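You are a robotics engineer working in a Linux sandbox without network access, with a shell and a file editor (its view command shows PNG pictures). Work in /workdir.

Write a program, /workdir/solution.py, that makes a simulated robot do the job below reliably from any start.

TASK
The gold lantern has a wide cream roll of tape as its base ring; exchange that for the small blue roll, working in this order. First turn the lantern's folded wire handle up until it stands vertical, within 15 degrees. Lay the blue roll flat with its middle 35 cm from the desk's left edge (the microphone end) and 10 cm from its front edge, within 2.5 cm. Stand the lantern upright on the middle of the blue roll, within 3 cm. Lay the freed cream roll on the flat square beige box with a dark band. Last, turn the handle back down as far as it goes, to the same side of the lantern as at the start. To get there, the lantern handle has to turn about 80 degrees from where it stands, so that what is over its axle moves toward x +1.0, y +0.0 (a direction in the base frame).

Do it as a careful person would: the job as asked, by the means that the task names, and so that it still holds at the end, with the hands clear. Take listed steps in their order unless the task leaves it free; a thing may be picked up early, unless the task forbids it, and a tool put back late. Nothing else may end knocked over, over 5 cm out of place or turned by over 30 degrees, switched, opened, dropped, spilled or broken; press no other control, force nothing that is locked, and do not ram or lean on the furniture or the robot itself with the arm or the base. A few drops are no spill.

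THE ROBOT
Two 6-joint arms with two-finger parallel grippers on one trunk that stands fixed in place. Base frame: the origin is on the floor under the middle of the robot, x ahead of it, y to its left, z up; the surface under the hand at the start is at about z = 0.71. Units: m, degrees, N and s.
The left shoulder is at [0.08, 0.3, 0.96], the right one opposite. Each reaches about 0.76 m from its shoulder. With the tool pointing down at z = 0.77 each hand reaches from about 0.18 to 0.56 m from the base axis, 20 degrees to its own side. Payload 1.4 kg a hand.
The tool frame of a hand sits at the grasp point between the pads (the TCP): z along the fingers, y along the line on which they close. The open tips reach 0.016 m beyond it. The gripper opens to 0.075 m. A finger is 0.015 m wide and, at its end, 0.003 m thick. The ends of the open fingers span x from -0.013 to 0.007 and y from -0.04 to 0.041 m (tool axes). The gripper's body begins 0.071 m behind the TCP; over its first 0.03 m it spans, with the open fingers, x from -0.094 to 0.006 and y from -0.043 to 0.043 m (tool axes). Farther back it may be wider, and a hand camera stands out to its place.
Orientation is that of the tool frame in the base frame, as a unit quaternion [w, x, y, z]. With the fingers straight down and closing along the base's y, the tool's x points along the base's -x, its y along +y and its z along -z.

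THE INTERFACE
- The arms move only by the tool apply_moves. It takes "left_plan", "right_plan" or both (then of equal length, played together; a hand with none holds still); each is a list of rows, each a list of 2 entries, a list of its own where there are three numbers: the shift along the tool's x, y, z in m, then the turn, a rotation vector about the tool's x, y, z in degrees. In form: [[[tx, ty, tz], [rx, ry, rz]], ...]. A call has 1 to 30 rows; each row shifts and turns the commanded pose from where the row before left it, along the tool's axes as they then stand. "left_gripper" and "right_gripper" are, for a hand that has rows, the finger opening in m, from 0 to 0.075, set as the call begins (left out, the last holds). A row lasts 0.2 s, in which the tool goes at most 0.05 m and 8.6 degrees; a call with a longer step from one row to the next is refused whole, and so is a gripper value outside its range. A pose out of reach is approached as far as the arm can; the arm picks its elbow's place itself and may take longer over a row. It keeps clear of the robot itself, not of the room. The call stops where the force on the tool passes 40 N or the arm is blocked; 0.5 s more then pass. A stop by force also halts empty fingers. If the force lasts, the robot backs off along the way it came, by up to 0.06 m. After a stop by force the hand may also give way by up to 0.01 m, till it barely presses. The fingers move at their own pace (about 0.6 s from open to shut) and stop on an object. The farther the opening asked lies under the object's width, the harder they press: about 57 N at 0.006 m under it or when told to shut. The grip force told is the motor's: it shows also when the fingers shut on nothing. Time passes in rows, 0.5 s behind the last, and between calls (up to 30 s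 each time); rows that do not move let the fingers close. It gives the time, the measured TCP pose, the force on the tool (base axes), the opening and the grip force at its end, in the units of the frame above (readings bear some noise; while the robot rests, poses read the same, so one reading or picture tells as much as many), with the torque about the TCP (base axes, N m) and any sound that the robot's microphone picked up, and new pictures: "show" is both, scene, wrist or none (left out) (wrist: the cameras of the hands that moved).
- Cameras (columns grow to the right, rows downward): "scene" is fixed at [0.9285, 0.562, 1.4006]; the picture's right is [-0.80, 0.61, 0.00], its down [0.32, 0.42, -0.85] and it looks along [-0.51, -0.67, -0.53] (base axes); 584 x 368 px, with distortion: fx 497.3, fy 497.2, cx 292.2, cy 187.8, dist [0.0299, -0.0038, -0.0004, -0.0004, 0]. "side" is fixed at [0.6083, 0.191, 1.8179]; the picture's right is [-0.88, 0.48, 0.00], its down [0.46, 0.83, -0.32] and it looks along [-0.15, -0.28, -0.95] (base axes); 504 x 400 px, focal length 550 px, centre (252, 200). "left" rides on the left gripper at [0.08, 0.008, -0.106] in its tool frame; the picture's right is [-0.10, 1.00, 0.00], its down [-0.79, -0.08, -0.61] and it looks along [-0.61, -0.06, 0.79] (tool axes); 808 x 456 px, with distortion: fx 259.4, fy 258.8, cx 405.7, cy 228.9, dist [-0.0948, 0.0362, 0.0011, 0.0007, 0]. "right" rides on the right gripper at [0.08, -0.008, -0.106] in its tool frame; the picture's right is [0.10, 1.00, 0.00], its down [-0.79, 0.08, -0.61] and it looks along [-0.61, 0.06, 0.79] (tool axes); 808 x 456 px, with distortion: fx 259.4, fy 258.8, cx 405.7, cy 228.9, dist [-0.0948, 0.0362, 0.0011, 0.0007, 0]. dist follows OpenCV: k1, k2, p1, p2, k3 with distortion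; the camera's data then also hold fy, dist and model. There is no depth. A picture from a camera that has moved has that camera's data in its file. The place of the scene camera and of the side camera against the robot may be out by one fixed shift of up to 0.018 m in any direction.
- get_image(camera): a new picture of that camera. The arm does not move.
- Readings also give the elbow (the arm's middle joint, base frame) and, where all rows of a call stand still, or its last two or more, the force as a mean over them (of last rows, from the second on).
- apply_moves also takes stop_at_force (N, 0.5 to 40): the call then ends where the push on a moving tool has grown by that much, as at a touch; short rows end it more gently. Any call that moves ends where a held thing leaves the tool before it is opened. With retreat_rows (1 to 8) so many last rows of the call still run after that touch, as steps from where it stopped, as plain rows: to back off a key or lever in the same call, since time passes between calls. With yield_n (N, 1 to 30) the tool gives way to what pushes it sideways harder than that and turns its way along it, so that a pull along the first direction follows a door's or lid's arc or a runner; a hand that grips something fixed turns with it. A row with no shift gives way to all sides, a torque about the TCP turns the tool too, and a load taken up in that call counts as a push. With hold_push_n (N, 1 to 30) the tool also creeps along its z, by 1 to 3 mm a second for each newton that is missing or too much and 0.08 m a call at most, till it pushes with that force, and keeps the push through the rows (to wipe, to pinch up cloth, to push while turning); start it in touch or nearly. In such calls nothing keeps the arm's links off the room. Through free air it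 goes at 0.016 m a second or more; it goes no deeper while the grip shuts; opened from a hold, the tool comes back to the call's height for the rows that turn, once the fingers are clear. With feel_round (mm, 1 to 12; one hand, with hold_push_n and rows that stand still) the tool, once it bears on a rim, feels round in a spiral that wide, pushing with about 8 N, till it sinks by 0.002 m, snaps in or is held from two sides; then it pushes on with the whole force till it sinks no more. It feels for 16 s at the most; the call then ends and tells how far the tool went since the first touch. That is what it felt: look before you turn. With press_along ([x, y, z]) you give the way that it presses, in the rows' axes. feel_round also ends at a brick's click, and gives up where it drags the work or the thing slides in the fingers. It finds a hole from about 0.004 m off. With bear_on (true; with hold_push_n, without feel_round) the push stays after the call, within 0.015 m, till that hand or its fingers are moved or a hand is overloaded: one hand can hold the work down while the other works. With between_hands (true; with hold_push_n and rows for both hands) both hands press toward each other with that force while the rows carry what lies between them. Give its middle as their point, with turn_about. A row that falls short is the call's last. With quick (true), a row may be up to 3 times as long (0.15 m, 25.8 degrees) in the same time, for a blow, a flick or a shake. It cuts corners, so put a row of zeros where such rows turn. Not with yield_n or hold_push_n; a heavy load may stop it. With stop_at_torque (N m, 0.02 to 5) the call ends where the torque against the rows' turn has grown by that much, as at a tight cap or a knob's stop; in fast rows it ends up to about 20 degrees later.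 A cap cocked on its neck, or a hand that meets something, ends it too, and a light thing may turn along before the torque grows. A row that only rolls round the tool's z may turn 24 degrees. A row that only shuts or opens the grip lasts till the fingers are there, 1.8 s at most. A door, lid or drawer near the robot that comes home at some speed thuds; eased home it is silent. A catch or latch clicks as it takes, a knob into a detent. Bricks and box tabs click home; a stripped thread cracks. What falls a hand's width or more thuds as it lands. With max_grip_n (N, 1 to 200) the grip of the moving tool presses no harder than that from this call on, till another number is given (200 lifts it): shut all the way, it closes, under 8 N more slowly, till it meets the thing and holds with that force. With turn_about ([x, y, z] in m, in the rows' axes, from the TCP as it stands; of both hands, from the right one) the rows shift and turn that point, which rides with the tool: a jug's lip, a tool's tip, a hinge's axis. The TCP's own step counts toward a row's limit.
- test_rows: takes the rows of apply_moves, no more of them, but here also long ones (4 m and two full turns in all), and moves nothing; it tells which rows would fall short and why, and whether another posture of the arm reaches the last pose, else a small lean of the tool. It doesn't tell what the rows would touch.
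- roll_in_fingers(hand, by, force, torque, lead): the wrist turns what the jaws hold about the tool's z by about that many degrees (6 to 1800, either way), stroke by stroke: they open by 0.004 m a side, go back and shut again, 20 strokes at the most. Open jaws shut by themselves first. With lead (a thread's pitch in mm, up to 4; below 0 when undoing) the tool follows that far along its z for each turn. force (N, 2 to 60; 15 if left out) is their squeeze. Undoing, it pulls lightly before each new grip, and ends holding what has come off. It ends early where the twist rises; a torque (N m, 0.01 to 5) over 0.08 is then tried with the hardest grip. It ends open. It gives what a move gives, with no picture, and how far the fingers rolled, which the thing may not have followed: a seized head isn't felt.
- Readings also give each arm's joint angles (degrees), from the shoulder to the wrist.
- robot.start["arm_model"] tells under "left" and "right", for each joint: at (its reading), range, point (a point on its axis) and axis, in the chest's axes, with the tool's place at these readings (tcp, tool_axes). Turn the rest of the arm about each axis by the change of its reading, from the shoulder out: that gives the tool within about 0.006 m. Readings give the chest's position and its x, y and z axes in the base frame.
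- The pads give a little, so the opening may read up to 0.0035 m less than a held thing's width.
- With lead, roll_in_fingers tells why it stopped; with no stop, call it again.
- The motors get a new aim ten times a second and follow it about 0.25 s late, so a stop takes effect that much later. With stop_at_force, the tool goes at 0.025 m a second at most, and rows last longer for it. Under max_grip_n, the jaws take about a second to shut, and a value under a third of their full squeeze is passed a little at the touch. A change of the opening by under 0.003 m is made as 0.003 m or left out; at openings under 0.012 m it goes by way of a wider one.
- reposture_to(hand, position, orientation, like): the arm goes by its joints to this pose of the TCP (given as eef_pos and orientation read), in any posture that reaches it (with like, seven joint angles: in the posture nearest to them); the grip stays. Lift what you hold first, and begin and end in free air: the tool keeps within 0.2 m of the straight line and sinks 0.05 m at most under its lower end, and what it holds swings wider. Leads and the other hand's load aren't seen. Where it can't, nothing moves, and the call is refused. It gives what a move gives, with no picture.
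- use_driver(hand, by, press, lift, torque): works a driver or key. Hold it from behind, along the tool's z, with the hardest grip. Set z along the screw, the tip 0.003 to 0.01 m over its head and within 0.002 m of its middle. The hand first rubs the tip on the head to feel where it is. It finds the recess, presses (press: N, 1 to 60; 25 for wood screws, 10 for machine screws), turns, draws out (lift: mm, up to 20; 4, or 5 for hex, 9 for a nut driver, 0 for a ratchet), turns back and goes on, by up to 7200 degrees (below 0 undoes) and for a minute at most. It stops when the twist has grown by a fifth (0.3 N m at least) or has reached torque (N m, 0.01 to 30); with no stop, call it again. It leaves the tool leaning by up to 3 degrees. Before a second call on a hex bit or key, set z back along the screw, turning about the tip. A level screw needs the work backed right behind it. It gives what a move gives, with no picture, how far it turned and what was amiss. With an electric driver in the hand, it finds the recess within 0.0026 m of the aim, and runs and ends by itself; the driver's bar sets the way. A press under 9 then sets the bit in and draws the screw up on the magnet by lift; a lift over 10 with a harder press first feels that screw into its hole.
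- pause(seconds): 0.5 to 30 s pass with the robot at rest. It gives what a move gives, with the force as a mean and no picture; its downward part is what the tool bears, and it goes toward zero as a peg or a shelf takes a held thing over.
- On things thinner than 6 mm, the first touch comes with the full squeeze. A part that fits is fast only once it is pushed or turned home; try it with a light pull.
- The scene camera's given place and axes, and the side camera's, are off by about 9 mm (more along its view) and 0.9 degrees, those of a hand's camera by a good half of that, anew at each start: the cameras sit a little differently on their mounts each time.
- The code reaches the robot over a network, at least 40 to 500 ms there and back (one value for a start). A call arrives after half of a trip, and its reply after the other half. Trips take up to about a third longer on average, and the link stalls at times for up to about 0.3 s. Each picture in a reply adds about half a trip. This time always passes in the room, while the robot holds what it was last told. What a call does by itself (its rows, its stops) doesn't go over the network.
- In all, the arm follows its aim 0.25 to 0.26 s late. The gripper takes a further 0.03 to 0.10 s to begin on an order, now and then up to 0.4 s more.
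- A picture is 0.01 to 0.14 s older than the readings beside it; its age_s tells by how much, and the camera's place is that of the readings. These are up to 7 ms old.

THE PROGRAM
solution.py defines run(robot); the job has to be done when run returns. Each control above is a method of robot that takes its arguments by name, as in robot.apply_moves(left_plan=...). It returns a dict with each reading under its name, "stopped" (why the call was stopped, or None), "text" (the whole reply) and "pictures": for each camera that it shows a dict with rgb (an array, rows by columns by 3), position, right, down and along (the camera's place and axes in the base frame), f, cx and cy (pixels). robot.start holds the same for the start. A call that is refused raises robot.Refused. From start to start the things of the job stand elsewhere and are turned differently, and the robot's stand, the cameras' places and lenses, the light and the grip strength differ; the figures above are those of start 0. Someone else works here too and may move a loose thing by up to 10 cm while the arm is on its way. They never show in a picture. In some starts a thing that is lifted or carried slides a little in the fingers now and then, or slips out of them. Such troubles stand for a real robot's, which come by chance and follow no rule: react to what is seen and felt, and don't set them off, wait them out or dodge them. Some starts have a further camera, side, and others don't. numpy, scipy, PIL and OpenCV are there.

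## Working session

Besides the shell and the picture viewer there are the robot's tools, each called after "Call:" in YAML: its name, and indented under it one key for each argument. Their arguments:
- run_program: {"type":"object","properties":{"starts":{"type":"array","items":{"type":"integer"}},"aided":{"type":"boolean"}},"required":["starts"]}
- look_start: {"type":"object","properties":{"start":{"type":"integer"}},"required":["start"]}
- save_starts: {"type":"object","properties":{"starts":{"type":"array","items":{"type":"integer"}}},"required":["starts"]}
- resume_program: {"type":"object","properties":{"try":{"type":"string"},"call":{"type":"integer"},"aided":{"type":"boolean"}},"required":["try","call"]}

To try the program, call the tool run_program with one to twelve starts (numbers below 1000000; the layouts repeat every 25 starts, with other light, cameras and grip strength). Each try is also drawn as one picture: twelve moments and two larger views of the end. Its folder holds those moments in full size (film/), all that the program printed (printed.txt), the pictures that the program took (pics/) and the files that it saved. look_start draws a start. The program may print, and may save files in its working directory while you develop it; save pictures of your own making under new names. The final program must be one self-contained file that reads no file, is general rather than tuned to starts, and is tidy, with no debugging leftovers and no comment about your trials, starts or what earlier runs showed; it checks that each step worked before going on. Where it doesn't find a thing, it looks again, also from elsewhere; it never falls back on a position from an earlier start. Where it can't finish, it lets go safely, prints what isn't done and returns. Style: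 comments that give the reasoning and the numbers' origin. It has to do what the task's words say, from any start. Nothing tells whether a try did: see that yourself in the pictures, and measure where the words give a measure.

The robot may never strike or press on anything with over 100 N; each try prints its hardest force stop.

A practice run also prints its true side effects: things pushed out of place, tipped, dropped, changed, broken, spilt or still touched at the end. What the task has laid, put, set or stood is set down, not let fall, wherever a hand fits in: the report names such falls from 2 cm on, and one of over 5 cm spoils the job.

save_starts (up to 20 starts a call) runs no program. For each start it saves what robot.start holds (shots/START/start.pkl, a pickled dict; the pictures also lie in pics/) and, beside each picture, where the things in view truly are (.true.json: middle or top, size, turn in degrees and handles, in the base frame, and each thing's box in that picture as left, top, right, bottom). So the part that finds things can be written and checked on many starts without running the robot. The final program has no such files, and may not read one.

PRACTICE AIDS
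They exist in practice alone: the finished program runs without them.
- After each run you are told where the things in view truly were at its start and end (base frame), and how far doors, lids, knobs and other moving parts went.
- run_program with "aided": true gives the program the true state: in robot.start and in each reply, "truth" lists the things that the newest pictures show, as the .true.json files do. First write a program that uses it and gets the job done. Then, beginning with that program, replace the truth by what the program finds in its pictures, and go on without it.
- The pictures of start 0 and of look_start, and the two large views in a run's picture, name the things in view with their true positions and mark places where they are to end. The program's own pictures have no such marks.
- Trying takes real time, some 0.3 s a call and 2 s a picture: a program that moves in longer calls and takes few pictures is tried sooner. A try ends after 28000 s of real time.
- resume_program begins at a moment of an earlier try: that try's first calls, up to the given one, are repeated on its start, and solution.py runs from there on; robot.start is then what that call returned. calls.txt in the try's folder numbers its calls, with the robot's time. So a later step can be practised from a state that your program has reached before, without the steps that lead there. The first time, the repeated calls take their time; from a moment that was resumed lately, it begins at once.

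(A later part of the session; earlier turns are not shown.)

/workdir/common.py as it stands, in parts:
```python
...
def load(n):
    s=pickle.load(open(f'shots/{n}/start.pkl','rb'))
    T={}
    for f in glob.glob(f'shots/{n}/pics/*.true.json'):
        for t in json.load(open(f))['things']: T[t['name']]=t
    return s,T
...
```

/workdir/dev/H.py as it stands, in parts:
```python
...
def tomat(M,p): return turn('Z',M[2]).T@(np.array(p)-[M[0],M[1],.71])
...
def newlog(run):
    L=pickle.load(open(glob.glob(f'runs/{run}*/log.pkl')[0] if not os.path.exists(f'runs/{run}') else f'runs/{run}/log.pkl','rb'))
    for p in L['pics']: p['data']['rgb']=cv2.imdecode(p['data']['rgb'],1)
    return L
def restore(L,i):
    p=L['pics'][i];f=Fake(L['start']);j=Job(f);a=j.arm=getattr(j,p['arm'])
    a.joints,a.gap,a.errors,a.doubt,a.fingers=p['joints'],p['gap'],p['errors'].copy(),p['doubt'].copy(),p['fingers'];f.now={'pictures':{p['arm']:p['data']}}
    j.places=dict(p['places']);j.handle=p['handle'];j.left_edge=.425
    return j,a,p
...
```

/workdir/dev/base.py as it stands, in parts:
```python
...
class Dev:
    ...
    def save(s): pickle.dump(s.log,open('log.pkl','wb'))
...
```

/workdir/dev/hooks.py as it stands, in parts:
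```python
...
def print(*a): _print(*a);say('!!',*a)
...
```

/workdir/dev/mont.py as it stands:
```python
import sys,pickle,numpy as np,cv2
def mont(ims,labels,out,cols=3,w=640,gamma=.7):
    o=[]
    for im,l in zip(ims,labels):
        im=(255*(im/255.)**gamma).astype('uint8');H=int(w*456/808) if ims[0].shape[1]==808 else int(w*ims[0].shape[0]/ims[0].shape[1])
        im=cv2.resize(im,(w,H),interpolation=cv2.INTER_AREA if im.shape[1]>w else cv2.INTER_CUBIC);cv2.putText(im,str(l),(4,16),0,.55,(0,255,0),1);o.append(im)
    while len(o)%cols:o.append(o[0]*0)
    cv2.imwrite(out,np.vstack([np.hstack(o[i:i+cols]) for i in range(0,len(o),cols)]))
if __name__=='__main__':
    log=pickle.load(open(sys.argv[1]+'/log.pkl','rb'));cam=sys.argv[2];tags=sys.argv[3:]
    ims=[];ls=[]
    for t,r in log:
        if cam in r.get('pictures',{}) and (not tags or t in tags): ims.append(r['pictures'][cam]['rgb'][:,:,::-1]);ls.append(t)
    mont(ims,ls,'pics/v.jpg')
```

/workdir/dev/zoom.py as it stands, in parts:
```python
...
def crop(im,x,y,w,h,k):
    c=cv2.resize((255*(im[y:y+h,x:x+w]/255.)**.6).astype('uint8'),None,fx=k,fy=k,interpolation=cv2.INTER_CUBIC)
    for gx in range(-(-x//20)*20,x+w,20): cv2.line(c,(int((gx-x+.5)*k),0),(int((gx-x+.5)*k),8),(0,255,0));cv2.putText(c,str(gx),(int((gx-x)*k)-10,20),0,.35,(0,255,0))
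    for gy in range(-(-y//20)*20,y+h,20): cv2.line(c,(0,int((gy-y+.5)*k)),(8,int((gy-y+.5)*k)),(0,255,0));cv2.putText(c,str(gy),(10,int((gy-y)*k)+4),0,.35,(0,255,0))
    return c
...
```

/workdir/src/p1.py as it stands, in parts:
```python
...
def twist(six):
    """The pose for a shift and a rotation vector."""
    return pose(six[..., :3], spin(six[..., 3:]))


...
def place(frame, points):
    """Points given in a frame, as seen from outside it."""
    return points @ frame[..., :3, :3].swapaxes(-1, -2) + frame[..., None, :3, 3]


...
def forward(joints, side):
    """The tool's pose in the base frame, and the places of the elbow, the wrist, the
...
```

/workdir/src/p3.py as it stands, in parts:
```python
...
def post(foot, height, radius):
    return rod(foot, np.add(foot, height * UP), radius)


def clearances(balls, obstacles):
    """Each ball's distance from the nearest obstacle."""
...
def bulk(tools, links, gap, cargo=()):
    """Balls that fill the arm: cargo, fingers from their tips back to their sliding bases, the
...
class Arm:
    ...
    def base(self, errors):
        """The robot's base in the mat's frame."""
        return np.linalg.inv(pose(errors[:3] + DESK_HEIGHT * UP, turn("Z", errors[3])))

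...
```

```bash
cd /workdir; cat src/p1.py src/p3.py
```

```text
"""Swap the lantern's cream base ring for the blue roll.

The arms' readings are off by up to 7 degrees, so everything is measured with the hand
cameras.  The dark desk mat is the landmark: its outline tells in each picture where the
camera really is, and that in turn corrects a running model of the arm.

All places are in the mat's frame: origin on the desk top at the mat's front left corner,
x to the back, y to the left, z up.  Units are metres and degrees.
"""
import cv2
import numpy as np
from scipy.ndimage import gaussian_filter1d, maximum_filter, maximum_filter1d
from scipy.spatial.transform import Rotation

# From the task.
DESK_HEIGHT = 0.71
GOAL_FROM_LEFT, GOAL_FROM_FRONT = 0.35, 0.10
HANDLE_STOP = 80.0
OPEN = 0.075

# Sizes of the things, as measured.
MAT_DEPTH, MAT_WIDTH, MAT_TOP = 0.342, 0.70, 0.003
DESK_FRONT = -0.002     # the mat lies along the desk's front edge
BLUE_RADIUS, BLUE_CORE, BLUE_HEIGHT = 0.031, 0.019, 0.019
CREAM_RADIUS, CREAM_HOLE, CREAM_HEIGHT = 0.056, 0.038, 0.025
BOX_HALF, BOX_BAND, BOX_HEIGHT = 0.055, 0.033, 0.014
# The lantern, with heights over its foot: a dish, the bulb on it, a glowing ring on top.
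DISH_RADIUS, DISH_HEIGHT = 0.052, 0.031
BULB_RADIUS, BULB_LOW, BULB_HIGH = 0.0205, 0.034, 0.052
RING_RADIUS, RING_HEIGHT = 0.0268, 0.134
AXLE_HEIGHT = 0.033
HANDLE_LENGTH, HANDLE_HALF, HANDLE_BEND, WIRE_RADIUS = 0.160, 0.0545, 0.059, 0.003

# The arm, from robot.start["arm_model"].  Its joints are taken in the order azimuth,
# shoulder, elbow, wrist pitch, wrist yaw, roll.
SHOULDER, SHOULDER_OFFSET = np.array([0.06, 0.3, 0.96]), 0.02
UPPER_ARM, FOREARM, WRIST, ELBOW_BEND = 0.264, 0.2522, 0.0739, 13.75
HAND = np.array([0.0439, 0.0, 0.1664])
JOINT_LOW = np.array([-130.0, -88.0, 20.0, -88.0, -88.0, -118.0])
JOINT_HIGH = np.array([130.0, 118.0, 175.0, 88.0, 88.0, 118.0])
# How far each soft joint comes to rest from its aim, fitted to the readings: a part that is
# always there, a part against the way it last moved, and its give for each N m of load.
SAG = np.array([0.15, 0.2, 1.3, -0.7, -0.15, 0.2])
FRICTION = np.array([0.15, 0.6, 0.45, 0.25, 0.35, 0.3])
GIVE = np.array([0.0, 0.75, 1.5, 4.0, 5.5, 5.5])

UP = np.array([0.0, 0.0, 1.0])


class Trouble(Exception):
    """A step could not be done."""


# ---------------------------------------------------------------- poses and kinematics
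# A pose is a 4 x 4 matrix.  These functions also take whole stacks of poses or angles.

def pose(position=(0, 0, 0), rotation=np.eye(3)):
    position, rotation = np.asarray(position, float), np.asarray(rotation, float)
    result = np.zeros(np.broadcast_shapes(position.shape[:-1], rotation.shape[:-2]) + (4, 4))
    result[..., :3, :3], result[..., :3, 3], result[..., 3, 3] = rotation, position, 1
    return result


def vector(*parts):
    return np.stack(np.broadcast_arrays(*parts), -1).astype(float)


def grid(*values):
    return [axis.ravel() for axis in np.meshgrid(*values, indexing="ij")]


def turn(axes, *angles):
    """Turns about the moving axes named, one after the other."""
    result = np.eye(3)
    for axis, angle in zip(axes, angles):
        i = "XYZ".index(axis)
        j, k = (i + 1) % 3, (i + 2) % 3
        cos, sin = np.cos(np.radians(angle)), np.sin(np.radians(angle))
        step = np.zeros(np.shape(angle) + (3, 3))
        step[..., i, i], step[..., j, j], step[..., k, k] = 1, cos, cos
        step[..., k, j], step[..., j, k] = sin, -sin
        result = result @ step
    return result


def spin(rotvec):
    rotvec = np.asarray(rotvec, float)
    matrices = Rotation.from_rotvec(rotvec.reshape(-1, 3), degrees=True).as_matrix()
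    return matrices.reshape(rotvec.shape + (3,))


def twist(six):
    """The pose for a shift and a rotation vector."""
    return pose(six[..., :3], spin(six[..., 3:]))


def between(start, end):
    """The shift and rotation vector, in start's axes, that lead to end."""
    step = np.linalg.inv(start) @ end
    return np.r_[step[:3, 3], Rotation.from_matrix(step[:3, :3]).as_rotvec(degrees=True)]


def place(frame, points):
    """Points given in a frame, as seen from outside it."""
    return points @ frame[..., :3, :3].swapaxes(-1, -2) + frame[..., None, :3, 3]


def raised(frame, height):
    return pose(height * UP) @ frame


def facing(heading, tilt=0.0, lean=0.0):
    """A tool orientation.  From straight down, with the camera looking along the heading,
    tilt swings the fingers ahead and lean swings them to the left."""
    return turn("ZXY", heading, lean, 180.0 - np.asarray(tilt))


def forward(joints, side):
    """The tool's pose in the base frame, and the places of the elbow, the wrist, the
    knuckle and the motor that stands out from it."""
    azimuth, shoulder, elbow, pitch, yaw, roll = np.moveaxis(joints, -1, 0)
    outward = turn("Z", azimuth)[..., 0]
    point = SHOULDER * [1, side, 1] + SHOULDER_OFFSET * outward
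    points = []
    for length, angle in ((UPPER_ARM, shoulder), (FOREARM, shoulder + elbow - ELBOW_BEND),
                          (WRIST, shoulder + elbow + pitch)):
        angle = np.radians(angle)[..., None]
        point = point + length * (np.sin(angle) * outward + np.cos(angle) * UP)
        points.append(point)
    knuckle = turn("ZY", azimuth, shoulder + elbow + pitch)
    points.append(point - 0.06 * knuckle[..., 0])
    rotation = knuckle @ turn("XZ", yaw, roll)
    return pose(point + rotation @ HAND, rotation), np.stack(points, -2)


def inverse(tool, side):
    """The joint angles for a tool pose.  Out of reach, the elbow comes out under its limit."""
    rotation = tool[..., :3, :3]
    x, y, z = np.moveaxis(tool[..., :3, 3] - rotation @ HAND - SHOULDER * [1, side, 1], -1, 0)
    azimuth = np.arctan2(y, x)
    local = turn("Z", -np.degrees(azimuth)) @ rotation
    hand = np.arctan2(local[..., 0, 2], local[..., 2, 2]) % (2 * np.pi)
    yaw = -np.arcsin(np.clip(local[..., 1, 2], -1, 1))
    roll = np.arctan2(local[..., 1, 0], local[..., 1, 1])
    out, up = np.hypot(x, y) - SHOULDER_OFFSET - WRIST * np.sin(hand), z - WRIST * np.cos(hand)
    cosine = (out**2 + up**2 - UPPER_ARM**2 - FOREARM**2) / (2 * UPPER_ARM * FOREARM)
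    bend = np.arccos(np.clip(cosine, -1, 1)) - np.maximum(cosine - 1, 0)
    shoulder = np.arctan2(out, up) - np.arctan2(FOREARM * np.sin(bend),
                                                UPPER_ARM + FOREARM * np.cos(bend))
    elbow = bend + np.radians(ELBOW_BEND)
    return np.degrees(vector(azimuth, shoulder, elbow, hand - shoulder - elbow, yaw, roll))


# ---------------------------------------------------------------- keeping clear
# Obstacles are cylinders, rows of (middle, axis, half length, radius).  The arm is a set
# of balls, rows of (middle, radius).

def rod(start, end, radius):
    start, span = np.array(start), np.subtract(end, start)
    length = np.linalg.norm(span)
    return np.r_[start + span / 2, span / length, length / 2, radius]


def post(foot, height, radius):
    return rod(foot, np.add(foot, height * UP), radius)


def clearances(balls, obstacles):
    """Each ball's distance from the nearest obstacle."""
    balls, obstacles = balls.astype(np.float32), np.array(obstacles, np.float32)
    points, middles, axes = balls[..., :3], obstacles[:, :3], obstacles[:, 3:6]
    along = points @ axes.T - (middles * axes).sum(1)
    square = (points**2).sum(-1)[..., None] - 2 * points @ middles.T + (middles**2).sum(1)
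    across = np.sqrt(np.maximum(square - along**2, 0)) - obstacles[:, 7]
    along = abs(along) - obstacles[:, 6]
    outside = np.hypot(np.maximum(along, 0), np.maximum(across, 0))
    return (outside + np.minimum(np.maximum(along, across), 0)).min(-1) - balls[..., 3]


def bulk(tools, links, gap, cargo=()):
    """Balls that fill the arm: cargo, fingers from their tips back to their sliding bases, the
    gripper's body, its motor and camera (in tool axes, after the task's figures and pictures),
    then forearm and wrist."""
    finger = np.array([[-.001, .002, .009, .008], [-.006, .004, -.007, .012],
                       [-.008, .006, -.026, .015], [-.008, .009, -.052, .017],
                       [-.036, .004, -.048, .014], [-.045, .012, -.064, .018],
                       [-.078, .013, -.066, .02]]) + [0, gap / 2, 0, 0]
    hand = np.vstack([*cargo, np.stack([finger, finger * [1, -1, 1, 1]], 1).reshape(-1, 4),
                      [[x, y, -.086, .024] for x in (-.012, -.044, -.076) for y in (-.03, .03)],
                      [[-.044, 0, -.125, .034], [-.044, 0, -.165, .034]],
                      [[.03, 0, -.115, .014], [.085, 0, -.11, .02]]])
    shares = [[.75, .25, 0, 0], [.5, .5, 0, 0], [.25, .75, 0, 0], *np.eye(4)[1:]]
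    middles = np.concatenate([place(tools, hand[:, :3]), shares @ links], -2)
    return vector(*np.moveaxis(middles, -1, 0), np.r_[hand[:, 3], [0.036] * 3, [0.042] * 3])


def glide(start, end, count):
    """Poses along the straight line from start to end, turning evenly."""
    return start @ twist(np.linspace(0, 1, count)[:, None] * between(start, end))


# The beam under the shoulders, in the base frame, as test_rows keeps the hands off it.
TRUNK = [post([0.165 - 3, 0, 0.79], 0.087, 3)]

COMFORT = 0.03      # more room than this is no better
TIGHT = 0.002       # with less room than this a move is not made


# ---------------------------------------------------------------- the arm

class Arm:
    """One arm, moved by where its fingers truly are in the mat's frame.

    What is wrong with the readings is kept in a Kalman filter of 16 numbers: the mat's x, y,
    z and yaw in the base frame, an offset for each joint, and a shift and turn of the hand.
    """

    def __init__(self, robot, name):
        self.robot, self.name, self.side = robot, name, 1 if name == "left" else -1
        self.errors, self.doubt = np.zeros(16), np.zeros((16, 16))
        self.fingers = np.eye(4)    # the true tool, from where the camera's mount would have it
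        self.backdrops = []         # pictures of the open fingers, to find that out
        self.picture = None         # the newest
        self.grip, self.weight = OPEN, 0.0
        self.read(robot.start)
        self.home = self.joints     # where it waits while the other arm works
        self.aim = self.joints - self.sag(self.joints, self.weight)
        self.jolted = False         # whether a stop has left that aim in doubt
        self.drag = np.zeros(6)     # from -1 to 1, the way each joint last moved
        self.mount = (np.linalg.inv(forward(self.joints, self.side)[0])
                      @ given_pose(robot.start["pictures"][name]))

    def assume_mat(self, corner):
        """Start the filter.  The spreads are those of a rough find and of the task's text."""
        self.errors = np.r_[corner[:2], 0, corner[2], np.zeros(12)]
        self.doubt = np.diag([0.03, 0.03, 0.003, 3, 1, 1, 1, 2.5, 2, 2,
                              0.005, 0.004, 0.008, 0.5, 0.5, 0.5])**2

    def read(self, reply):
        w, x, y, z = reply[f"{self.name}_orientation"]
        tool = pose(reply[f"{self.name}_eef_pos"], Rotation.from_quat([x, y, z, w]).as_matrix())
        self.joints, self.gap = inverse(tool, self.side), reply[f"{self.name}_finger_gap"]

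    def base(self, errors):
        """The robot's base in the mat's frame."""
        return np.linalg.inv(pose(errors[:3] + DESK_HEIGHT * UP, turn("Z", errors[3])))

    def hand(self, errors):
        """The tool's pose as the camera's told place on it has it."""
        return (self.base(errors) @ forward(self.joints + errors[4:10], self.side)[0]
                @ twist(errors[10:]))

    @property
    def tool(self):
        return self.hand(self.errors) @ self.fingers

    def joints_for(self, tools):
        """What the joints read when the fingers are truly at these poses."""
        flange = np.linalg.inv(twist(self.errors[10:]) @ self.fingers)
        in_base = np.linalg.inv(self.base(self.errors)) @ tools @ flange
        return inverse(in_base, self.side) - self.errors[4:10]

    def sag(self, joints, weight):
        """How far the joints hang from their aim, with this weight in the hand."""
        if not weight:
            return SAG
        nudged = joints[..., None, :] + np.vstack([np.zeros(6), np.eye(6)])
        heights = forward(nudged, self.side)[0][..., 2, 3]
        levers = (heights[..., :1] - heights[..., 1:]) / np.radians(1)
        return SAG + weight * levers * GIVE

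    # Seeing.

    def look(self):
        """Take a picture and tell from the mat in it where the camera is."""
        picture = self.photograph()
        picture.mat_support = self.fit_mat(picture)
        return picture

    def find_mat(self):
        """Seek the mat anywhere ahead, for several guesses of the camera's error, and fit the
        likeliest places.  Starts the filter from the best, and tells whether it is the mat:
        that bears out about 100 pieces of the outline or more, and other things under 60."""
        self.assume_mat(np.zeros(3))
        picture, outline = self.photograph(), mat_outline()
        told, middle = picture.camera, np.array([MAT_DEPTH / 2, -MAT_WIDTH / 2, 0])
        scores = -1
        for tip in vector(*grid((-4, 0, 4), (-4, 0, 4), 0)):
            picture.camera = pose(told[:3, 3], spin(tip) @ told[:3, :3])
            tipped, places = picture.search(picture.light, outline - middle, (0.25, 1.0, -0.7, 0.5),
                                            np.arange(-75, 76, 3), 0.01)
            scores = np.maximum(scores, tipped)
        peaks = scores == maximum_filter(scores, 7)
        fits = []
        for x, y, yaw in places[peaks][np.argsort(-scores[peaks])[:8]]:
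            self.assume_mat(np.r_[([x, y, 0] - turn("Z", yaw) @ middle)[:2], yaw])
            fits.append((self.fit_mat(picture), self.errors, self.doubt))
        seen, self.errors, self.doubt = max(fits, key=lambda fit: fit[0])
        picture.camera = self.hand(self.errors) @ self.mount
        return seen > 80

    def fit_mat(self, picture):
        """Correct the filter by the mat's outline; gives how many pieces are borne out."""
        outline = mat_outline()
        return self.measure(picture, picture.light, lambda _: outline)[1].sum()

    def photograph(self):
        """A new picture, with the gripper itself blanked out."""
        data = self.robot.get_image(camera=self.name)["pictures"][self.name]
        picture = self.picture = Picture(data, self.hand(self.errors) @ self.mount)
        if self.gap > OPEN - 0.002:
            self.backdrops.append(picture.light.copy())
        inside = self.gap / 2 - 0.002
        finger = np.array([[.009, inside, .02], [.009, inside + .008, .02], [-.002, inside, .02],
                           [.011, inside + .028, -.055], [-.085, inside, -.068],
                           [.011, inside, -.075]])
        body = np.array([[x, y, z] for x in (.012, -.09) for y in (-.06, .06)
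                         for z in (-.066, -.12)])
        for part in (finger, finger * [1, -1, 1], body):
            picture.hide(place(self.tool, part))
        return picture

    def measure(self, picture, channel, outline, spread=(), reach=40, least=0.0):
        """Fit outline(unknowns) and the camera's pose to the newest picture.  The unknowns are
        expected at 0 +- spread.  Gives them and the support of the pieces in view; the filter
        learns from the fit if the mean support is at least `least`."""
        hand = self.hand(self.errors)
        slopes = np.transpose([between(hand, self.hand(self.errors + 1e-3 * unit)) / 1e-3
                               for unit in np.eye(16)])
        root = np.linalg.cholesky(slopes @ self.doubt @ slopes.T)
        modes = self.doubt @ np.linalg.solve(root, slopes).T    # the six that move the camera

        def pixels(x):
            camera = self.hand(self.errors + modes @ x[:6]) @ self.mount
            return picture.pixels(outline(x[6:] * spread), camera)

        x, doubt, support = fit_edges(channel, pixels, np.zeros(6 + len(spread)), reach)
        support = np.r_[support, np.zeros(5)]   # so that a few pieces in view prove nothing
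        if support.mean() >= least:
            self.errors = self.errors + modes @ x[:6]
            self.doubt = self.doubt - modes @ (np.eye(6) - doubt[:6, :6]) @ modes.T
            picture.camera = self.hand(self.errors) @ self.mount
        return x[6:] * spread, support

    def find_fingers(self):
        """The camera sits up to 17 mm off its told place on the gripper.  The mean of several
        pictures blurs all but the fingers, whose outline then gives the true place."""
        image, outline = np.mean(self.backdrops, 0), finger_outline()
        spread = np.array([0.004, 0.004, 0.008, 0.4, 0.4, 0.4])     # most along its view

        def pixels(x):
            return self.picture.pixels(outline, self.mount @ twist(x * spread))

        fits = [fit_edges(image, pixels, fit_edges(image, pixels, first, 45)[0], 20)
                for first in np.random.default_rng(0).normal(size=(6, 6))]
        x = max(fits, key=lambda fit: fit[2].sum())[0]
        self.fingers = self.mount @ np.linalg.inv(self.mount @ twist(x * spread))

    # Planning.

    def room(self, tools, obstacles, gap, cargo=(), weight=0.0):
        """The least clearance at each pose.  A degree from a joint's end counts as 3 mm."""
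        joints = self.joints_for(tools)
        aims = joints - self.sag(joints, weight)
        slack = 0.003 * np.minimum(aims - JOINT_LOW, JOINT_HIGH - aims).min(-1)
        # Near full stretch, a few millimetres use up many degrees of the elbow.
        bend = np.radians(np.maximum(aims[..., 2] - ELBOW_BEND, 0))
        slack = np.minimum(slack, (UPPER_ARM + FOREARM) * (1 - np.cos(bend / 2)))
        # The robot guards its trunk by the aims, wherever the arm truly is.
        trunk = clearances(bulk(*forward(aims, self.side), gap), TRUNK).min(-1)
        links = place(self.base(self.errors), forward(joints + self.errors[4:10], self.side)[1])
        balls = bulk(tools, links, gap, cargo)
        before, over = DESK_FRONT - 0.003 - balls[..., 0], balls[..., 2] - MAT_TOP
        over_desk = np.where((before > 0) & (over > 0), np.hypot(before, over),
                             np.maximum(before, over)) - balls[..., 3]
        over_desk[..., :len(cargo) + 6] += COMFORT    # fingers and cargo have their work there
        things = np.minimum(over_desk, clearances(balls, obstacles)).min(-1)
        return np.minimum.reduce([slack, trunk, things])

    def at_home(self):
        """The tool's pose there, and the arm as obstacles."""
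        flange, links = forward(self.home + self.errors[4:10], self.side)
        base = self.base(self.errors)
        tool, links = base @ flange @ twist(self.errors[10:]) @ self.fingers, place(base, links)
        hand = place(tool, np.array([[-.02, 0, .02], [-.04, 0, -.17], [.1, 0, -.11]]))
        return tool, [rod(links[0], links[1], 0.045), rod(links[1], links[3], 0.06),
                      rod(hand[0], hand[1], 0.07), rod(hand[1], hand[2], 0.03)]

    def route(self, goal, obstacles, gap, cargo=()):
        """A clear way to the goal, and its least room: the straight line, bent by three sine
        waves that a cross-entropy search picks.  Cargo stays level, low and over the desk,
        so that it comes to no harm if it slips."""
        straight = glide(self.tool, goal, 32)
        waves = np.sin(np.pi * np.linspace(0, 1, 32)[:, None] * [1, 2, 3])
        freedom = [.06, .06, .004, 0, 0, 25] if len(cargo) else [.06, .06, .08, 15, 15, 20]
        spread, centre = np.outer([1, 0.5, 0.3], freedom), np.zeros((3, 6))
        random, bends = np.random.default_rng(0), np.zeros((1, 3, 6))
        for round_ in range(14):
            offsets = waves @ bends
            offsets[..., 2] = np.maximum(offsets[..., 2], 0)
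            ways = pose(straight[:, :3, 3] + offsets[..., :3],
                        spin(offsets[..., 3:]) @ straight[:, :3, :3])
            room = self.room(ways, obstacles, gap, cargo, self.weight)
            if len(cargo):
                depth = place(ways, np.mean(cargo, 0)[None, :3])[..., 0, 0]
                room = np.minimum(room, depth)
            lack = np.maximum(COMFORT - room, 0) / COMFORT
            jumps = abs(np.diff(self.joints_for(ways), axis=1)).max((1, 2))
            cost = ((lack**3).mean(1) + (lack**3).max(1) + np.maximum(jumps - 12, 0)
                    + 0.004 * ((bends / np.maximum(freedom, 0.001))**2).sum((1, 2)))
            order = np.argsort(cost)
            way, least = ways[order[0]], room[order[0]]
            if round_ == 0 and least.min() >= min(least[0], least[-1], COMFORT) - 0.002 > TIGHT:
                break
            if round_:
                centre = bends[order[:12]].mean(0)
                spread = 0.6 * bends[order[:12]].std(0) + 0.4 * spread
            bends = np.vstack([bends[order[:1]], centre + spread * random.normal(size=(100, 3, 6))])
        return way, least

    # Moving.

    def send(self, rows, **options):
        reply = self.robot.apply_moves(**{f"{self.name}_plan": rows,
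                                          f"{self.name}_gripper": self.grip}, **options)
        before = self.joints
        self.read(reply)
        # Play and flex make the hand's error drift as the joints move.
        drift = min(abs(self.joints - before).max() / 20, 1) + 0.02
        self.doubt[10:, 10:] += drift * np.diag([0.0015] * 3 + [0.3] * 3)**2
        return reply

    def follow(self, tools, step=0.03, weight=None):
        """Move through these poses, at most `step` a row.  With a weight given, the aim takes
        it up on the way.  Tells whether the call ran to its end."""
        joints = np.vstack([self.joints, self.joints_for(np.array(tools))])
        changes, drags = np.diff(joints, axis=0), [self.drag]
        for change in changes:
            drags.append(np.clip(drags[-1] + change / 0.7, -1, 1))
        # What sag and friction do not explain lasts over a short move, and fades in a long one.
        rest = self.joints - self.aim - self.sag(self.joints, self.weight) + FRICTION * self.drag
        kept = np.interp(np.r_[0, np.cumsum(abs(changes).max(1))], [0, 10], [1, 0.3])
        self.weight, self.drag = self.weight if weight is None else weight, drags[-1]
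        aims = joints - self.sag(joints, self.weight) + FRICTION * drags - np.outer(kept, rest)
        return self.steer(aims[1:], step)

    def steer(self, aims, step):
        """Lead the joints' aim through these angles.  Rows shift the aim, not the tool."""
        low = JOINT_LOW - [0, 0, 4, 0, 0, 0]    # the elbow sags, so its aim lies nearer to straight
        aims = np.vstack([self.aim, np.clip(aims, low, JOINT_HIGH - 0.5)])
        poses = forward(aims, self.side)[0]
        moves = np.array([between(*pair) for pair in zip(poses, poses[1:])])
        # A row of 0.03 m may turn by 6 degrees; both are well within the robot's limits.
        lengths = np.maximum(np.linalg.norm(moves[:, :3], axis=1) / step,
                             np.linalg.norm(moves[:, 3:], axis=1) / (200 * step))
        marks = np.r_[0, np.cumsum(lengths + 1e-6)]
        even = np.linspace(0, marks[-1], int(marks[-1] * 1.1) + 2)
        aims = vector(*(np.interp(even, marks, column) for column in aims.T))
        poses = forward(aims, self.side)[0]
        rows = [between(*pair).reshape(2, 3).tolist() for pair in zip(poses, poses[1:])]
        for first in range(0, len(rows), 30):
            height = forward(self.joints, self.side)[0][2, 3]
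            reply = self.send(rows[first:first + 30])
            self.aim = aims[min(first + 30, len(rows))]
            if reply["stopped"]:
                # A stop puts the aim where the tool then is.  Loads go nearly level, so how far
                # the tool has sunk tells how much of its load it still bears.
                weights = [0.0, self.weight]
                heights = [forward(self.joints - self.sag(self.joints, weight), self.side)[0][2, 3]
                           for weight in weights]
                self.weight = np.interp(height, heights, weights)
            if reply["stopped"] or "out of reach" in reply["text"]:
                self.aim, self.jolted = self.joints - self.sag(self.joints, self.weight), True
                return False
        return True

    def regain_aim(self):
        """After a stop: an empty hand in free air shows where its aim is."""
        if self.jolted:
            self.aim, self.jolted = self.joints - SAG + FRICTION * self.drag, False

    def move(self, goal, step=0.012, within=0.002, weight=None):
        """Go straight to a pose, then take out what the joints' friction has left."""
        for _ in range(3):
            if not self.follow(glide(self.tool, goal, 6)[1:], step, weight):
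                return False
            if np.linalg.norm(between(self.tool, goal)[:3]) < within:
                break
        return True

    def set_down(self, goal):
        """Lower a load that should touch at this pose, in steps of 4 mm until the hand stays
        behind.  The arm is so soft that each such step presses with about a newton."""
        heights = [np.inf, np.inf, np.inf, self.tool[2, 3] - goal[2, 3]]
        while len(heights) < 20 and self.follow([raised(goal, heights[-1] - 0.004)], 0.004):
            heights.append(self.tool[2, 3] - goal[2, 3])
            steps = 2 if heights[-1] < 0.006 else 3     # early on, it may just be friction
            if max(heights[-1 - steps:]) - heights[-1] < 0.003:
                break

    def set_grip(self, opening):
        if self.weight:     # first stop pulling, or the hand would jump as it lets go
            self.weight, self.drag = 0.0, np.zeros(6)
            self.steer([self.joints - SAG], 0.004)
        self.grip = opening
        self.send([[[0, 0, 0], [0, 0, 0]]] * 4)
```

```bash
cd /workdir; grep -l "turned lantern dial" runs/*/log.txt | tail -30; grep -h "turned lantern dial" runs/02*/log.txt runs/03*/log.txt runs/01[5-9]*/log.txt | tail -20; cat shots/8/pics/*scene.true.json | python3 -m json.tool | grep -A25 "lantern dial" | head -60; ls runs/032_start8/pics | head -20
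```

```text
runs/010_start8/log.txt
runs/030_start40/log.txt
runs/032_start8/log.txt
  !! turned lantern dial 120.0 118.7 call 81
  !! turned lantern dial 118.7 118.3 call 82
  !! turned lantern dial 118.3 121.1 call 129
  !! turned lantern dial 120.0 119.6 call 28
            "name": "lantern dial",
            "centre": [
                0.615,
                0.092,
                0.876
            ],
            "handles": [
                [
                    0.615,
                    0.092,
                    0.877
                ]
            ],
            "moves": "turns",
            "axis": [
                0.0,
                0.0,
                -1.0
            ],
            "pivot": [
                0.615,
                0.092,
                0.872
            ],
            "now": 120.0,
            "shut_open": [
000_left.json
000_left.png
000_right.json
000_right.png
000_scene.json
000_scene.png
000_side.json
000_side.png
004_right.json
004_right.png
007_left.json
007_left.png
009_left.json
009_left.png
011_left.json
011_left.png
015_right.json
015_right.png
018_right.json
018_right.png
```

View /workdir/runs/032_start8/film.png

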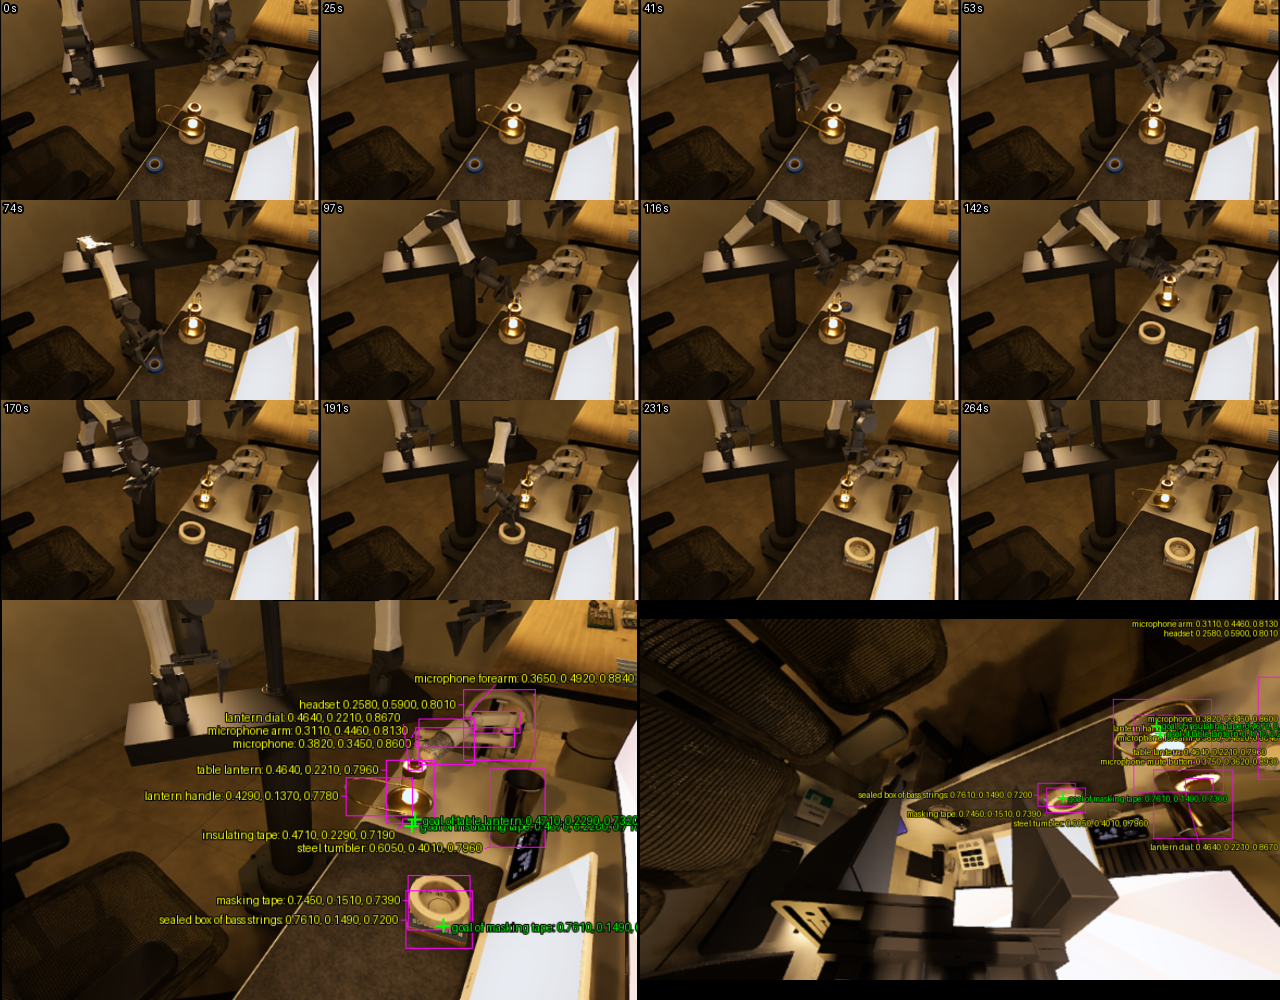

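```bash
cd /workdir; ls runs/032_start8/pics/*.png runs/032_start8/film; grep -h "turned lantern dial" runs/010_start8/log.txt; cat dev/H.py | head -60; cat dev/micclear.py; python3 - <<'E'
import json
for t in json.load(open('shots/8/pics/000_scene.true.json'))['things'] if isinstance(json.load(open('shots/8/pics/000_scene.true.json')),dict) else json.load(open('shots/8/pics/000_scene.true.json')):
    if 'lantern' in t['name']: print(t)
E
```

```text
runs/032_start8/pics/000_left.png
runs/032_start8/pics/000_right.png
runs/032_start8/pics/000_scene.png
runs/032_start8/pics/000_side.png
runs/032_start8/pics/004_right.png
runs/032_start8/pics/007_left.png
runs/032_start8/pics/009_left.png
runs/032_start8/pics/011_left.png
runs/032_start8/pics/015_right.png
runs/032_start8/pics/018_right.png
runs/032_start8/pics/021_right.png
runs/032_start8/pics/040_right.png
runs/032_start8/pics/042_right.png
runs/032_start8/pics/045_right.png
runs/032_start8/pics/063_right.png
runs/032_start8/pics/078_right.png
runs/032_start8/pics/080_right.png
runs/032_start8/pics/083_right.png
runs/032_start8/pics/086_right.png
runs/032_start8/pics/095_right.png
runs/032_start8/pics/099_right.png
runs/032_start8/pics/108_right.png
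runs/032_start8/pics/110_right.png
runs/032_start8/pics/113_right.png
runs/032_start8/pics/116_left.png
runs/032_start8/pics/119_left.png
runs/032_start8/pics/121_left.png
runs/032_start8/pics/123_left.png
runs/032_start8/pics/125_left.png
runs/032_start8/pics/136_left.png
runs/032_start8/pics/149_left.png
runs/032_start8/pics/151_left.png
runs/032_start8/pics/154_left.png
runs/032_start8/pics/156_left.png
runs/032_start8/pics/171_left.png

runs/032_start8/film:
00_0s.png
01_25s.png
02_41s.png
03_53s.png
04_74s.png
05_97s.png
06_116s.png
07_142s.png
08_170s.png
09_191s.png
10_231s.png
11_264s.png
  !! turned lantern dial 120.0 119.4 call 29
  !! turned lantern dial 119.4 117.3 call 30
  !! turned lantern dial 117.3 117.1 call 31
  !! turned lantern dial 117.1 117.8 call 32
  !! turned lantern dial 117.8 119.3 call 33
import sys,os,time,pickle,glob;sys.path.insert(0,'/workdir');sys.path.insert(0,'/workdir/dev');os.chdir('/workdir')
exec(compile(''.join(open(f).read() for f in sorted(glob.glob('src/p?.py'))),'sol','exec'))
from mont import mont
np.set_printoptions(precision=3,suppress=True,linewidth=190)
def mat_of(T):
    L=T['table lantern'];yaw=L['yaw']+90
    return np.r_[(np.r_[L['centre'][:2],0]-turn('Z',yaw)@[.108,-.128,0])[:2],yaw]
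def tomat(M,p): return turn('Z',M[2]).T@(np.array(p)-[M[0],M[1],.71])
class Fake:
    def __init__(s,start): s.start=start
    def get_image(s,camera): return s.now
def oldlog(run,h):
    log=pickle.load(open(f'runs/{run}/log.pkl','rb'));s=log[0][1];T={t['name']:t for t in s['truth']};M=mat_of(T)
    f=Fake(s);a=Arm(f,h);a.assume_mat(M+[.01,-.01,1])
    for tag,r in log[1:]:
        T.update({t['name']:t for t in r.get('truth') or []})
        if h in r.get('pictures',{}) and h+'_eef_pos' in r:
            f.apply_moves=lambda **k:r;a.send([]);f.now=r
            yield tag,a,r['pictures'][h],M,T
def canvas(data,k=1,g=.7):
    return cv2.resize((255*(data['rgb'][:,:,::-1]/255.)**g).astype('uint8'),None,fx=k,fy=k,interpolation=cv2.INTER_CUBIC)
def dots(im,U,q=None,k=1,col=None):
    for i,u in enumerate(U):
        if abs(u).max()<2000: cv2.circle(im,tuple(((u.mean(0)+.5)*k*16-8).astype(int)),16,col or ((0,255,0) if q is None or q[i]>.3 else (0,0,255)),-1,cv2.LINE_AA,4)
    return im
def ortho(pic,data,area,z,cell):
    xs=np.arange(area[1],area[0],-cell);ys=np.arange(area[3],area[2],-cell)
    u=pic.pixels(vector(xs[:,None],ys,z)).astype('f4')
    return cv2.remap(canvas(data),u[...,0],u[...,1],cv2.INTER_CUBIC)
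def newlog(run):
    L=pickle.load(open(glob.glob(f'runs/{run}*/log.pkl')[0] if not os.path.exists(f'runs/{run}') else f'runs/{run}/log.pkl','rb'))
    for p in L['pics']: p['data']['rgb']=cv2.imdecode(p['data']['rgb'],1)
    return L
def restore(L,i):
    p=L['pics'][i];f=Fake(L['start']);j=Job(f);a=j.arm=getattr(j,p['arm'])
    a.joints,a.gap,a.errors,a.doubt,a.fingers=p['joints'],p['gap'],p['errors'].copy(),p['doubt'].copy(),p['fingers'];f.now={'pictures':{p['arm']:p['data']}}
    j.places=dict(p['places']);j.handle=p['handle'];j.left_edge=.425
    return j,a,p
def true_lantern(L,p):
    T=p['T'];M=L['M'];t=T['table lantern'];return pose(tomat(M,t['centre'])-[0,0,.067],turn('Z',t['yaw']+90-M[2])),T['lantern handle']['now']
from H import *
import sys
mic=rod([.085,-.277+.43,.128],[.185,-.095+.43,.183],.033)
for run in sys.argv[1:]:
    L=newlog(run)
    for m in L['moves']:
        i=min((k for k,p in enumerate(L['pics']) if p['call']>=m[5] and p['arm']==m[0]),default=None)
        if i is None: continue
        i=min([k for k,p in enumerate(L['pics']) if k>i and p['arm']==m[0]][:1]+[len(L['pics'])-1])
        j,a,p=restore(L,i)
        if p['arm']!=m[0]: continue
        q=np.vstack([m[7],m[2]]);fl,links=forward(q+a.errors[4:10],a.side);B=a.base(a.errors);tools=B@fl@twist(a.errors[10:])@a.fingers
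        gap=m[6] if m[6] or m[3] else .06
        c=clearances(bulk(tools,place(B,links),gap),[mic])
        k,b=np.unravel_index(c.argmin(),c.shape)
        if c.min()<.025: print(run,m[5],'grip',m[6],'clear',round(c.min()*1e3),'ball',b,'at',k,'/',len(q),'tcp',(tools[k,:3,3]*1e3).round(),'z',tools[k,:3,2].round(2),'y',tools[k,:3,1].round(2))
{'name': 'lantern handle', 'centre': [0.55, 0.027, 0.787], 'handles': [[0.504, -0.019, 0.799]], 'moves': 'turns', 'axis': [0.71, -0.71, 0.0], 'pivot': [0.615, 0.092, 0.771], 'now': 80.0, 'shut_open': [-80.0, 80.0], 'box': [288, 193, 361, 247]}
{'name': 'table lantern', 'centre': [0.615, 0.092, 0.805], 'size': [0.1, 0.1, 0.134], 'yaw': -45.0, 'tilt': 0, 'foot_top_z': [0.738, 0.872], 'box': [328, 189, 378, 255]}
{'name': 'lantern dial', 'centre': [0.615, 0.092, 0.876], 'handles': [[0.615, 0.092, 0.877]], 'moves': 'turns', 'axis': [0.0, 0.0, -1.0], 'pivot': [0.615, 0.092, 0.872], 'now': 120.0, 'shut_open': [0.0, 180.0], 'box': [349, 190, 364, 201]}
```

```bash
cd /workdir/dev; cat > dialclear.py <<'E'
from H import *
import sys
for run in sys.argv[1:]:
    L=newlog(run)
    T=L['pics'][0]['T']
    if 'table lantern' not in T: continue
    foot=tomat(L['M'],T['table lantern']['centre'])-[0,0,.067]
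    dial=post(foot+[0,0,.134],.009,.012); ring=post(foot,.134,.027)
    for m in L['moves']:
        if m[5]>34: break
        i=min((k for k,p in enumerate(L['pics']) if p['call']>=m[5] and p['arm']==m[0]),default=None)
        i=max((k for k,p in enumerate(L['pics']) if p['call']<=m[5] and p['arm']==m[0]),default=None) 
        if i is None: continue
        i=min([k for k,p in enumerate(L['pics']) if k>i and p['arm']==m[0]][:1]+[len(L['pics'])-1])
        j,a,p=restore(L,i)
        if p['arm']!=m[0]: continue
        q=np.vstack([m[7],m[2]]);fl,links=forward(q+a.errors[4:10],a.side);B=a.base(a.errors);tools=B@fl@twist(a.errors[10:])@a.fingers
        gap=m[6]
        c=clearances(bulk(tools,place(B,links),gap),[dial,ring])
        k,b=np.unravel_index(c.argmin(),c.shape)
        if c.min()<.015: print(run,m[5],'grip',m[6],'clear',round(c.min()*1e3),'ball',b,'at',k,'/',len(q),'tcp',((tools[k,:3,3]-foot)*1e3).round(),'z',tools[k,:3,2].round(2),'y',tools[k,:3,1].round(2))
E
python3 dialclear.py 032_start8 030_start8 032_start32 032_start40 032_start211 032_start223; cd ..; python3 -c "
from PIL import Image
im=Image.open('runs/032_start8/film/03_53s.png');print(im.size)
w,h=im.size
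im.crop((int(w*.45),int(h*.25),int(w*.8),int(h*.75))).resize((1000,900),Image.LANCZOS).save('dev/crop8.png')"
```

```text
(640, 400)
```

View /workdir/dev/crop8.png

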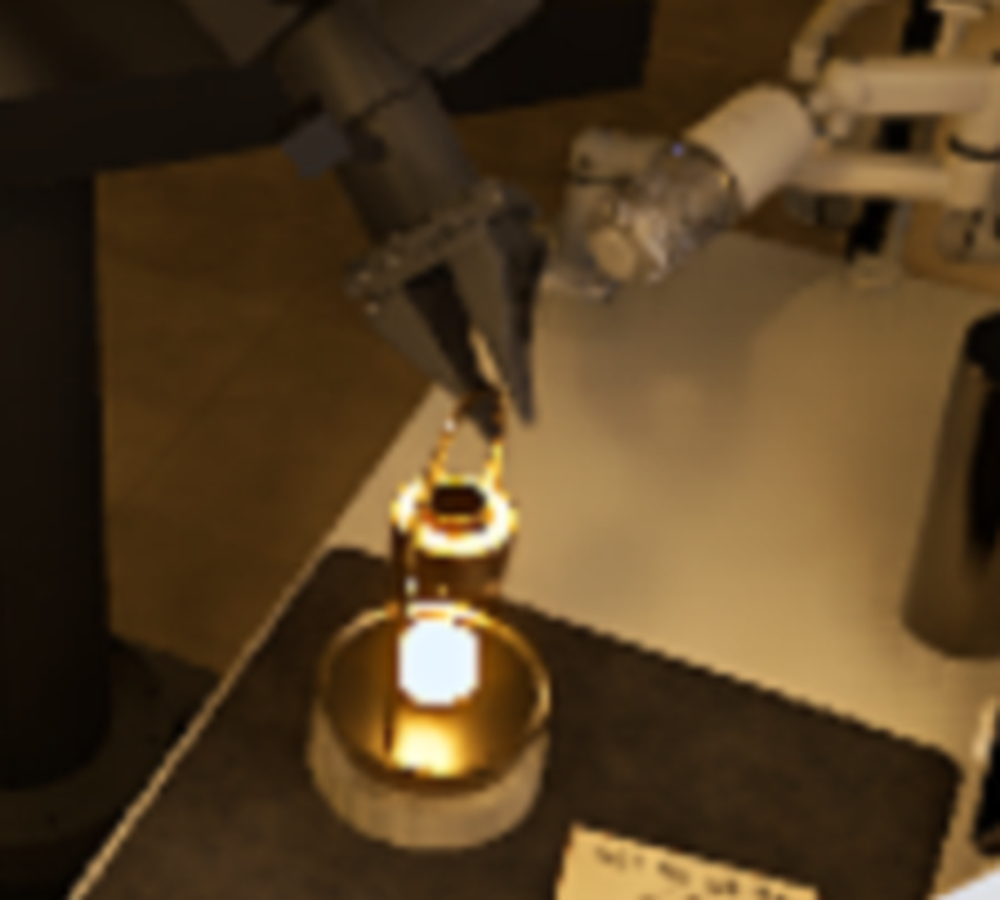

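```bash
cd /workdir/dev; cat > t29.py <<'E'
from H import *
import sys
for run in sys.argv[1:]:
    L=newlog(run)
    T=L['pics'][0]['T']
    foot=tomat(L['M'],T['table lantern']['centre'])-[0,0,.067]
    i=[k for k,p in enumerate(L['pics']) if p['arm']=='right'][4]
    j,a,p=restore(L,i)
    prev=None
    for m in L['moves']:
        if 18<m[5]<31:
            for q in (m[2],):
                fl,links=forward(q+a.errors[4:10],a.side);B=a.base(a.errors);t=B@fl@twist(a.errors[10:])@a.fingers
                b=bulk(t,place(B,links),m[6]);c=clearances(b,[post(foot+[0,0,.134],.009,.012)])
                print(m[5],m[6],'q',q.round(),'aim',m[1].round(),'tcp',((t[:3,3]-foot)*1e3).round(),'z',t[:3,2].round(2),'y',t[:3,1].round(2),'clear',round(c.min()*1e3),c.argmin())
E
python3 t29.py 032_start8 030_start8; grep -n -B3 -A3 "turned lantern dial" ../runs/010_start8/log.txt | cut -c1-200; sed -n 20,32p ../runs/032_start8/calls.txt
```

```text
19 0.045 q [ 46.  48. 100.  -8.  24. -69.] aim [ 45.  48.  99.  -8.  24. -70.] tcp [-143.   22.   55.] z [ 0.61 -0.4  -0.69] y [-0.62  0.3  -0.72] clear 118 3
21 0.014 q [ 47.  46.  96.  -2.  28. -73.] aim [ 47.  45.  95.  -2.  29. -75.] tcp [-141.   20.   81.] z [ 0.57 -0.47 -0.68] y [-0.68  0.2  -0.71] clear 120 3
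22 0.014 q [ 48.  46.  90.   2.  31. -80.] aim [ 48.  44.  89.   2.  31. -81.] tcp [-116.   22.  123.] z [ 0.6  -0.49 -0.63] y [-0.69  0.09 -0.72] clear 86 1
23 0.014 q [ 48.  47.  84.   5.  31. -88.] aim [ 47.  47.  83.   5.  31. -89.] tcp [-93.  21. 148.] z [ 0.62 -0.5  -0.61] y [-0.71 -0.03 -0.7 ] clear 63 1
24 0.014 q [ 47.  49.  76.   9.  29. -96.] aim [ 47.  50.  74.   9.  29. -97.] tcp [-64.  21. 166.] z [ 0.65 -0.47 -0.6 ] y [-0.73 -0.14 -0.67] clear 41 1
25 0.014 q [  46.   54.   64.   14.   25. -103.] aim [  46.   55.   63.   14.   25. -104.] tcp [-30.  20. 179.] z [ 0.68 -0.42 -0.6 ] y [-0.72 -0.25 -0.64] clear 24 0
26 0.014 q [  45.   62.   48.   22.   20. -110.] aim [  44.   63.   46.   21.   20. -111.] tcp [  5.  20. 184.] z [ 0.7  -0.35 -0.62] y [-0.71 -0.34 -0.62] clear 22 0
27 0.014 q [  45.   62.   48.   21.   20. -110.] aim [  44.   63.   47.   20.   20. -111.] tcp [  7.  20. 184.] z [ 0.71 -0.35 -0.61] y [-0.7  -0.34 -0.62] clear 22 0
29 0.045 q [  47.   49.   66.   17.   21. -108.] aim [  47.   48.   66.   16.   22. -109.] tcp [-32.  40. 215.] z [ 0.71 -0.34 -0.62] y [-0.71 -0.34 -0.62] clear 57 0
30 0.075 q [ 29.  44.  54.  51. -13. -45.] aim [ 29.  43.  52.  52. -12. -45.] tcp [-136.  -27.  214.] z [ 0.55  0.06 -0.83] y [-0.49  0.83 -0.27] clear 128 1
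19 0.045 q [ 46.  48.  99.  -7.  24. -68.] aim [ 45.  48.  99.  -7.  24. -70.] tcp [-145.   22.   53.] z [ 0.6  -0.4  -0.69] y [-0.63  0.3  -0.72] clear 120 3
21 0.014 q [ 47.  47.  96.  -2.  28. -73.] aim [ 47.  45.  95.  -2.  29. -75.] tcp [-140.   22.   79.] z [ 0.58 -0.46 -0.68] y [-0.67  0.21 -0.71] clear 120 3
22 0.014 q [ 48.  46.  90.   2.  31. -80.] aim [ 48.  45.  89.   2.  32. -81.] tcp [-116.   23.  121.] z [ 0.6  -0.49 -0.63] y [-0.69  0.09 -0.72] clear 87 1
23 0.014 q [ 48.  47.  84.   6.  32. -88.] aim [ 48.  47.  83.   5.  32. -89.] tcp [-93.  23. 147.] z [ 0.62 -0.5  -0.61] y [-0.71 -0.03 -0.7 ] clear 64 1
24 0.014 q [ 47.  49.  76.   8.  29. -96.] aim [ 47.  50.  74.   8.  29. -97.] tcp [-64.  23. 164.] z [ 0.65 -0.47 -0.6 ] y [-0.72 -0.14 -0.67] clear 41 1
25 0.014 q [  46.   55.   64.   13.   26. -103.] aim [  46.   55.   63.   13.   25. -104.] tcp [-30.  23. 177.] z [ 0.68 -0.42 -0.6 ] y [-0.72 -0.24 -0.65] clear 24 0
26 0.014 q [  45.   62.   49.   20.   21. -109.] aim [  45.   63.   46.   21.   20. -111.] tcp [  5.  22. 182.] z [ 0.71 -0.36 -0.61] y [-0.71 -0.34 -0.62] clear 20 0
27 0.014 q [  45.   63.   47.   21.   20. -110.] aim [  44.   63.   46.   21.   19. -111.] tcp [  8.  22. 184.] z [ 0.71 -0.34 -0.61] y [-0.7  -0.35 -0.62] clear 22 0
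28 0.014 q [  45.   63.   48.   20.   20. -110.] aim [  45.   63.   47.   21.   20. -111.] tcp [  7.  22. 179.] z [ 0.71 -0.35 -0.62] y [-0.71 -0.35 -0.62] clear 17 0
30 0.045 q [  47.   49.   66.   17.   21. -108.] aim [  47.   48.   65.   17.   22. -109.] tcp [-32.  42. 211.] z [ 0.7  -0.34 -0.62] y [-0.71 -0.34 -0.62] clear 54 0
22-  lantern [114 -125 24] err[6 2 -4] tilt 0.7 yaw -0.9 h 80.5 sup [0.58 0.49 0.16] 0.69/0.51 true t0 y0 h80.0
23-  move [-40 -127 79] miss [5 3 2] 
24-  grip 0.014 gap 0.014 bl[49 -347 3] cr[108 -128 3] bo[251 -192 3] la[108 -128 28] yaw0 h80.0
25:  !! turned lantern dial 120.0 119.4 call 29
26:  !! turned lantern dial 119.4 117.3 call 30
27:  !! turned lantern dial 117.3 117.1 call 31
28-  !! 32 stopped in row 12 (right hand): the arm was blocked (hand on something outside); the commanded pose is now the measured one []
29:  !! turned lantern dial 117.1 117.8 call 32
30-  grip 0.045 gap 0.045 bl[49 -347 3] cr[109 -129 3] bo[252 -191 3] la[110 -129 28] yaw0 h5.6
31:  !! turned lantern dial 117.8 119.3 call 33
32-= [  0.016   0.    -35.     45.      0.     90.   ] bl[49 -347 3] cr[109 -129 3] bo[252 -191 3] la[109 -128 28] yaw0 h7.1
33->find lantern #34 t71.9
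34-  route to [-28 -152 238] room [1 1 93] dev [69] cpu 1.6
20 40.8 s apply_moves
21 43.0 s apply_moves
22 45.0 s apply_moves
23 46.9 s apply_moves
24 48.9 s apply_moves
25 50.6 s apply_moves
26 52.5 s apply_moves
27 53.5 s apply_moves
28 55.2 s apply_moves
29 57.5 s apply_moves
30 61.3 s apply_moves
31 61.6 s get_image
32 64.5 s apply_moves
```

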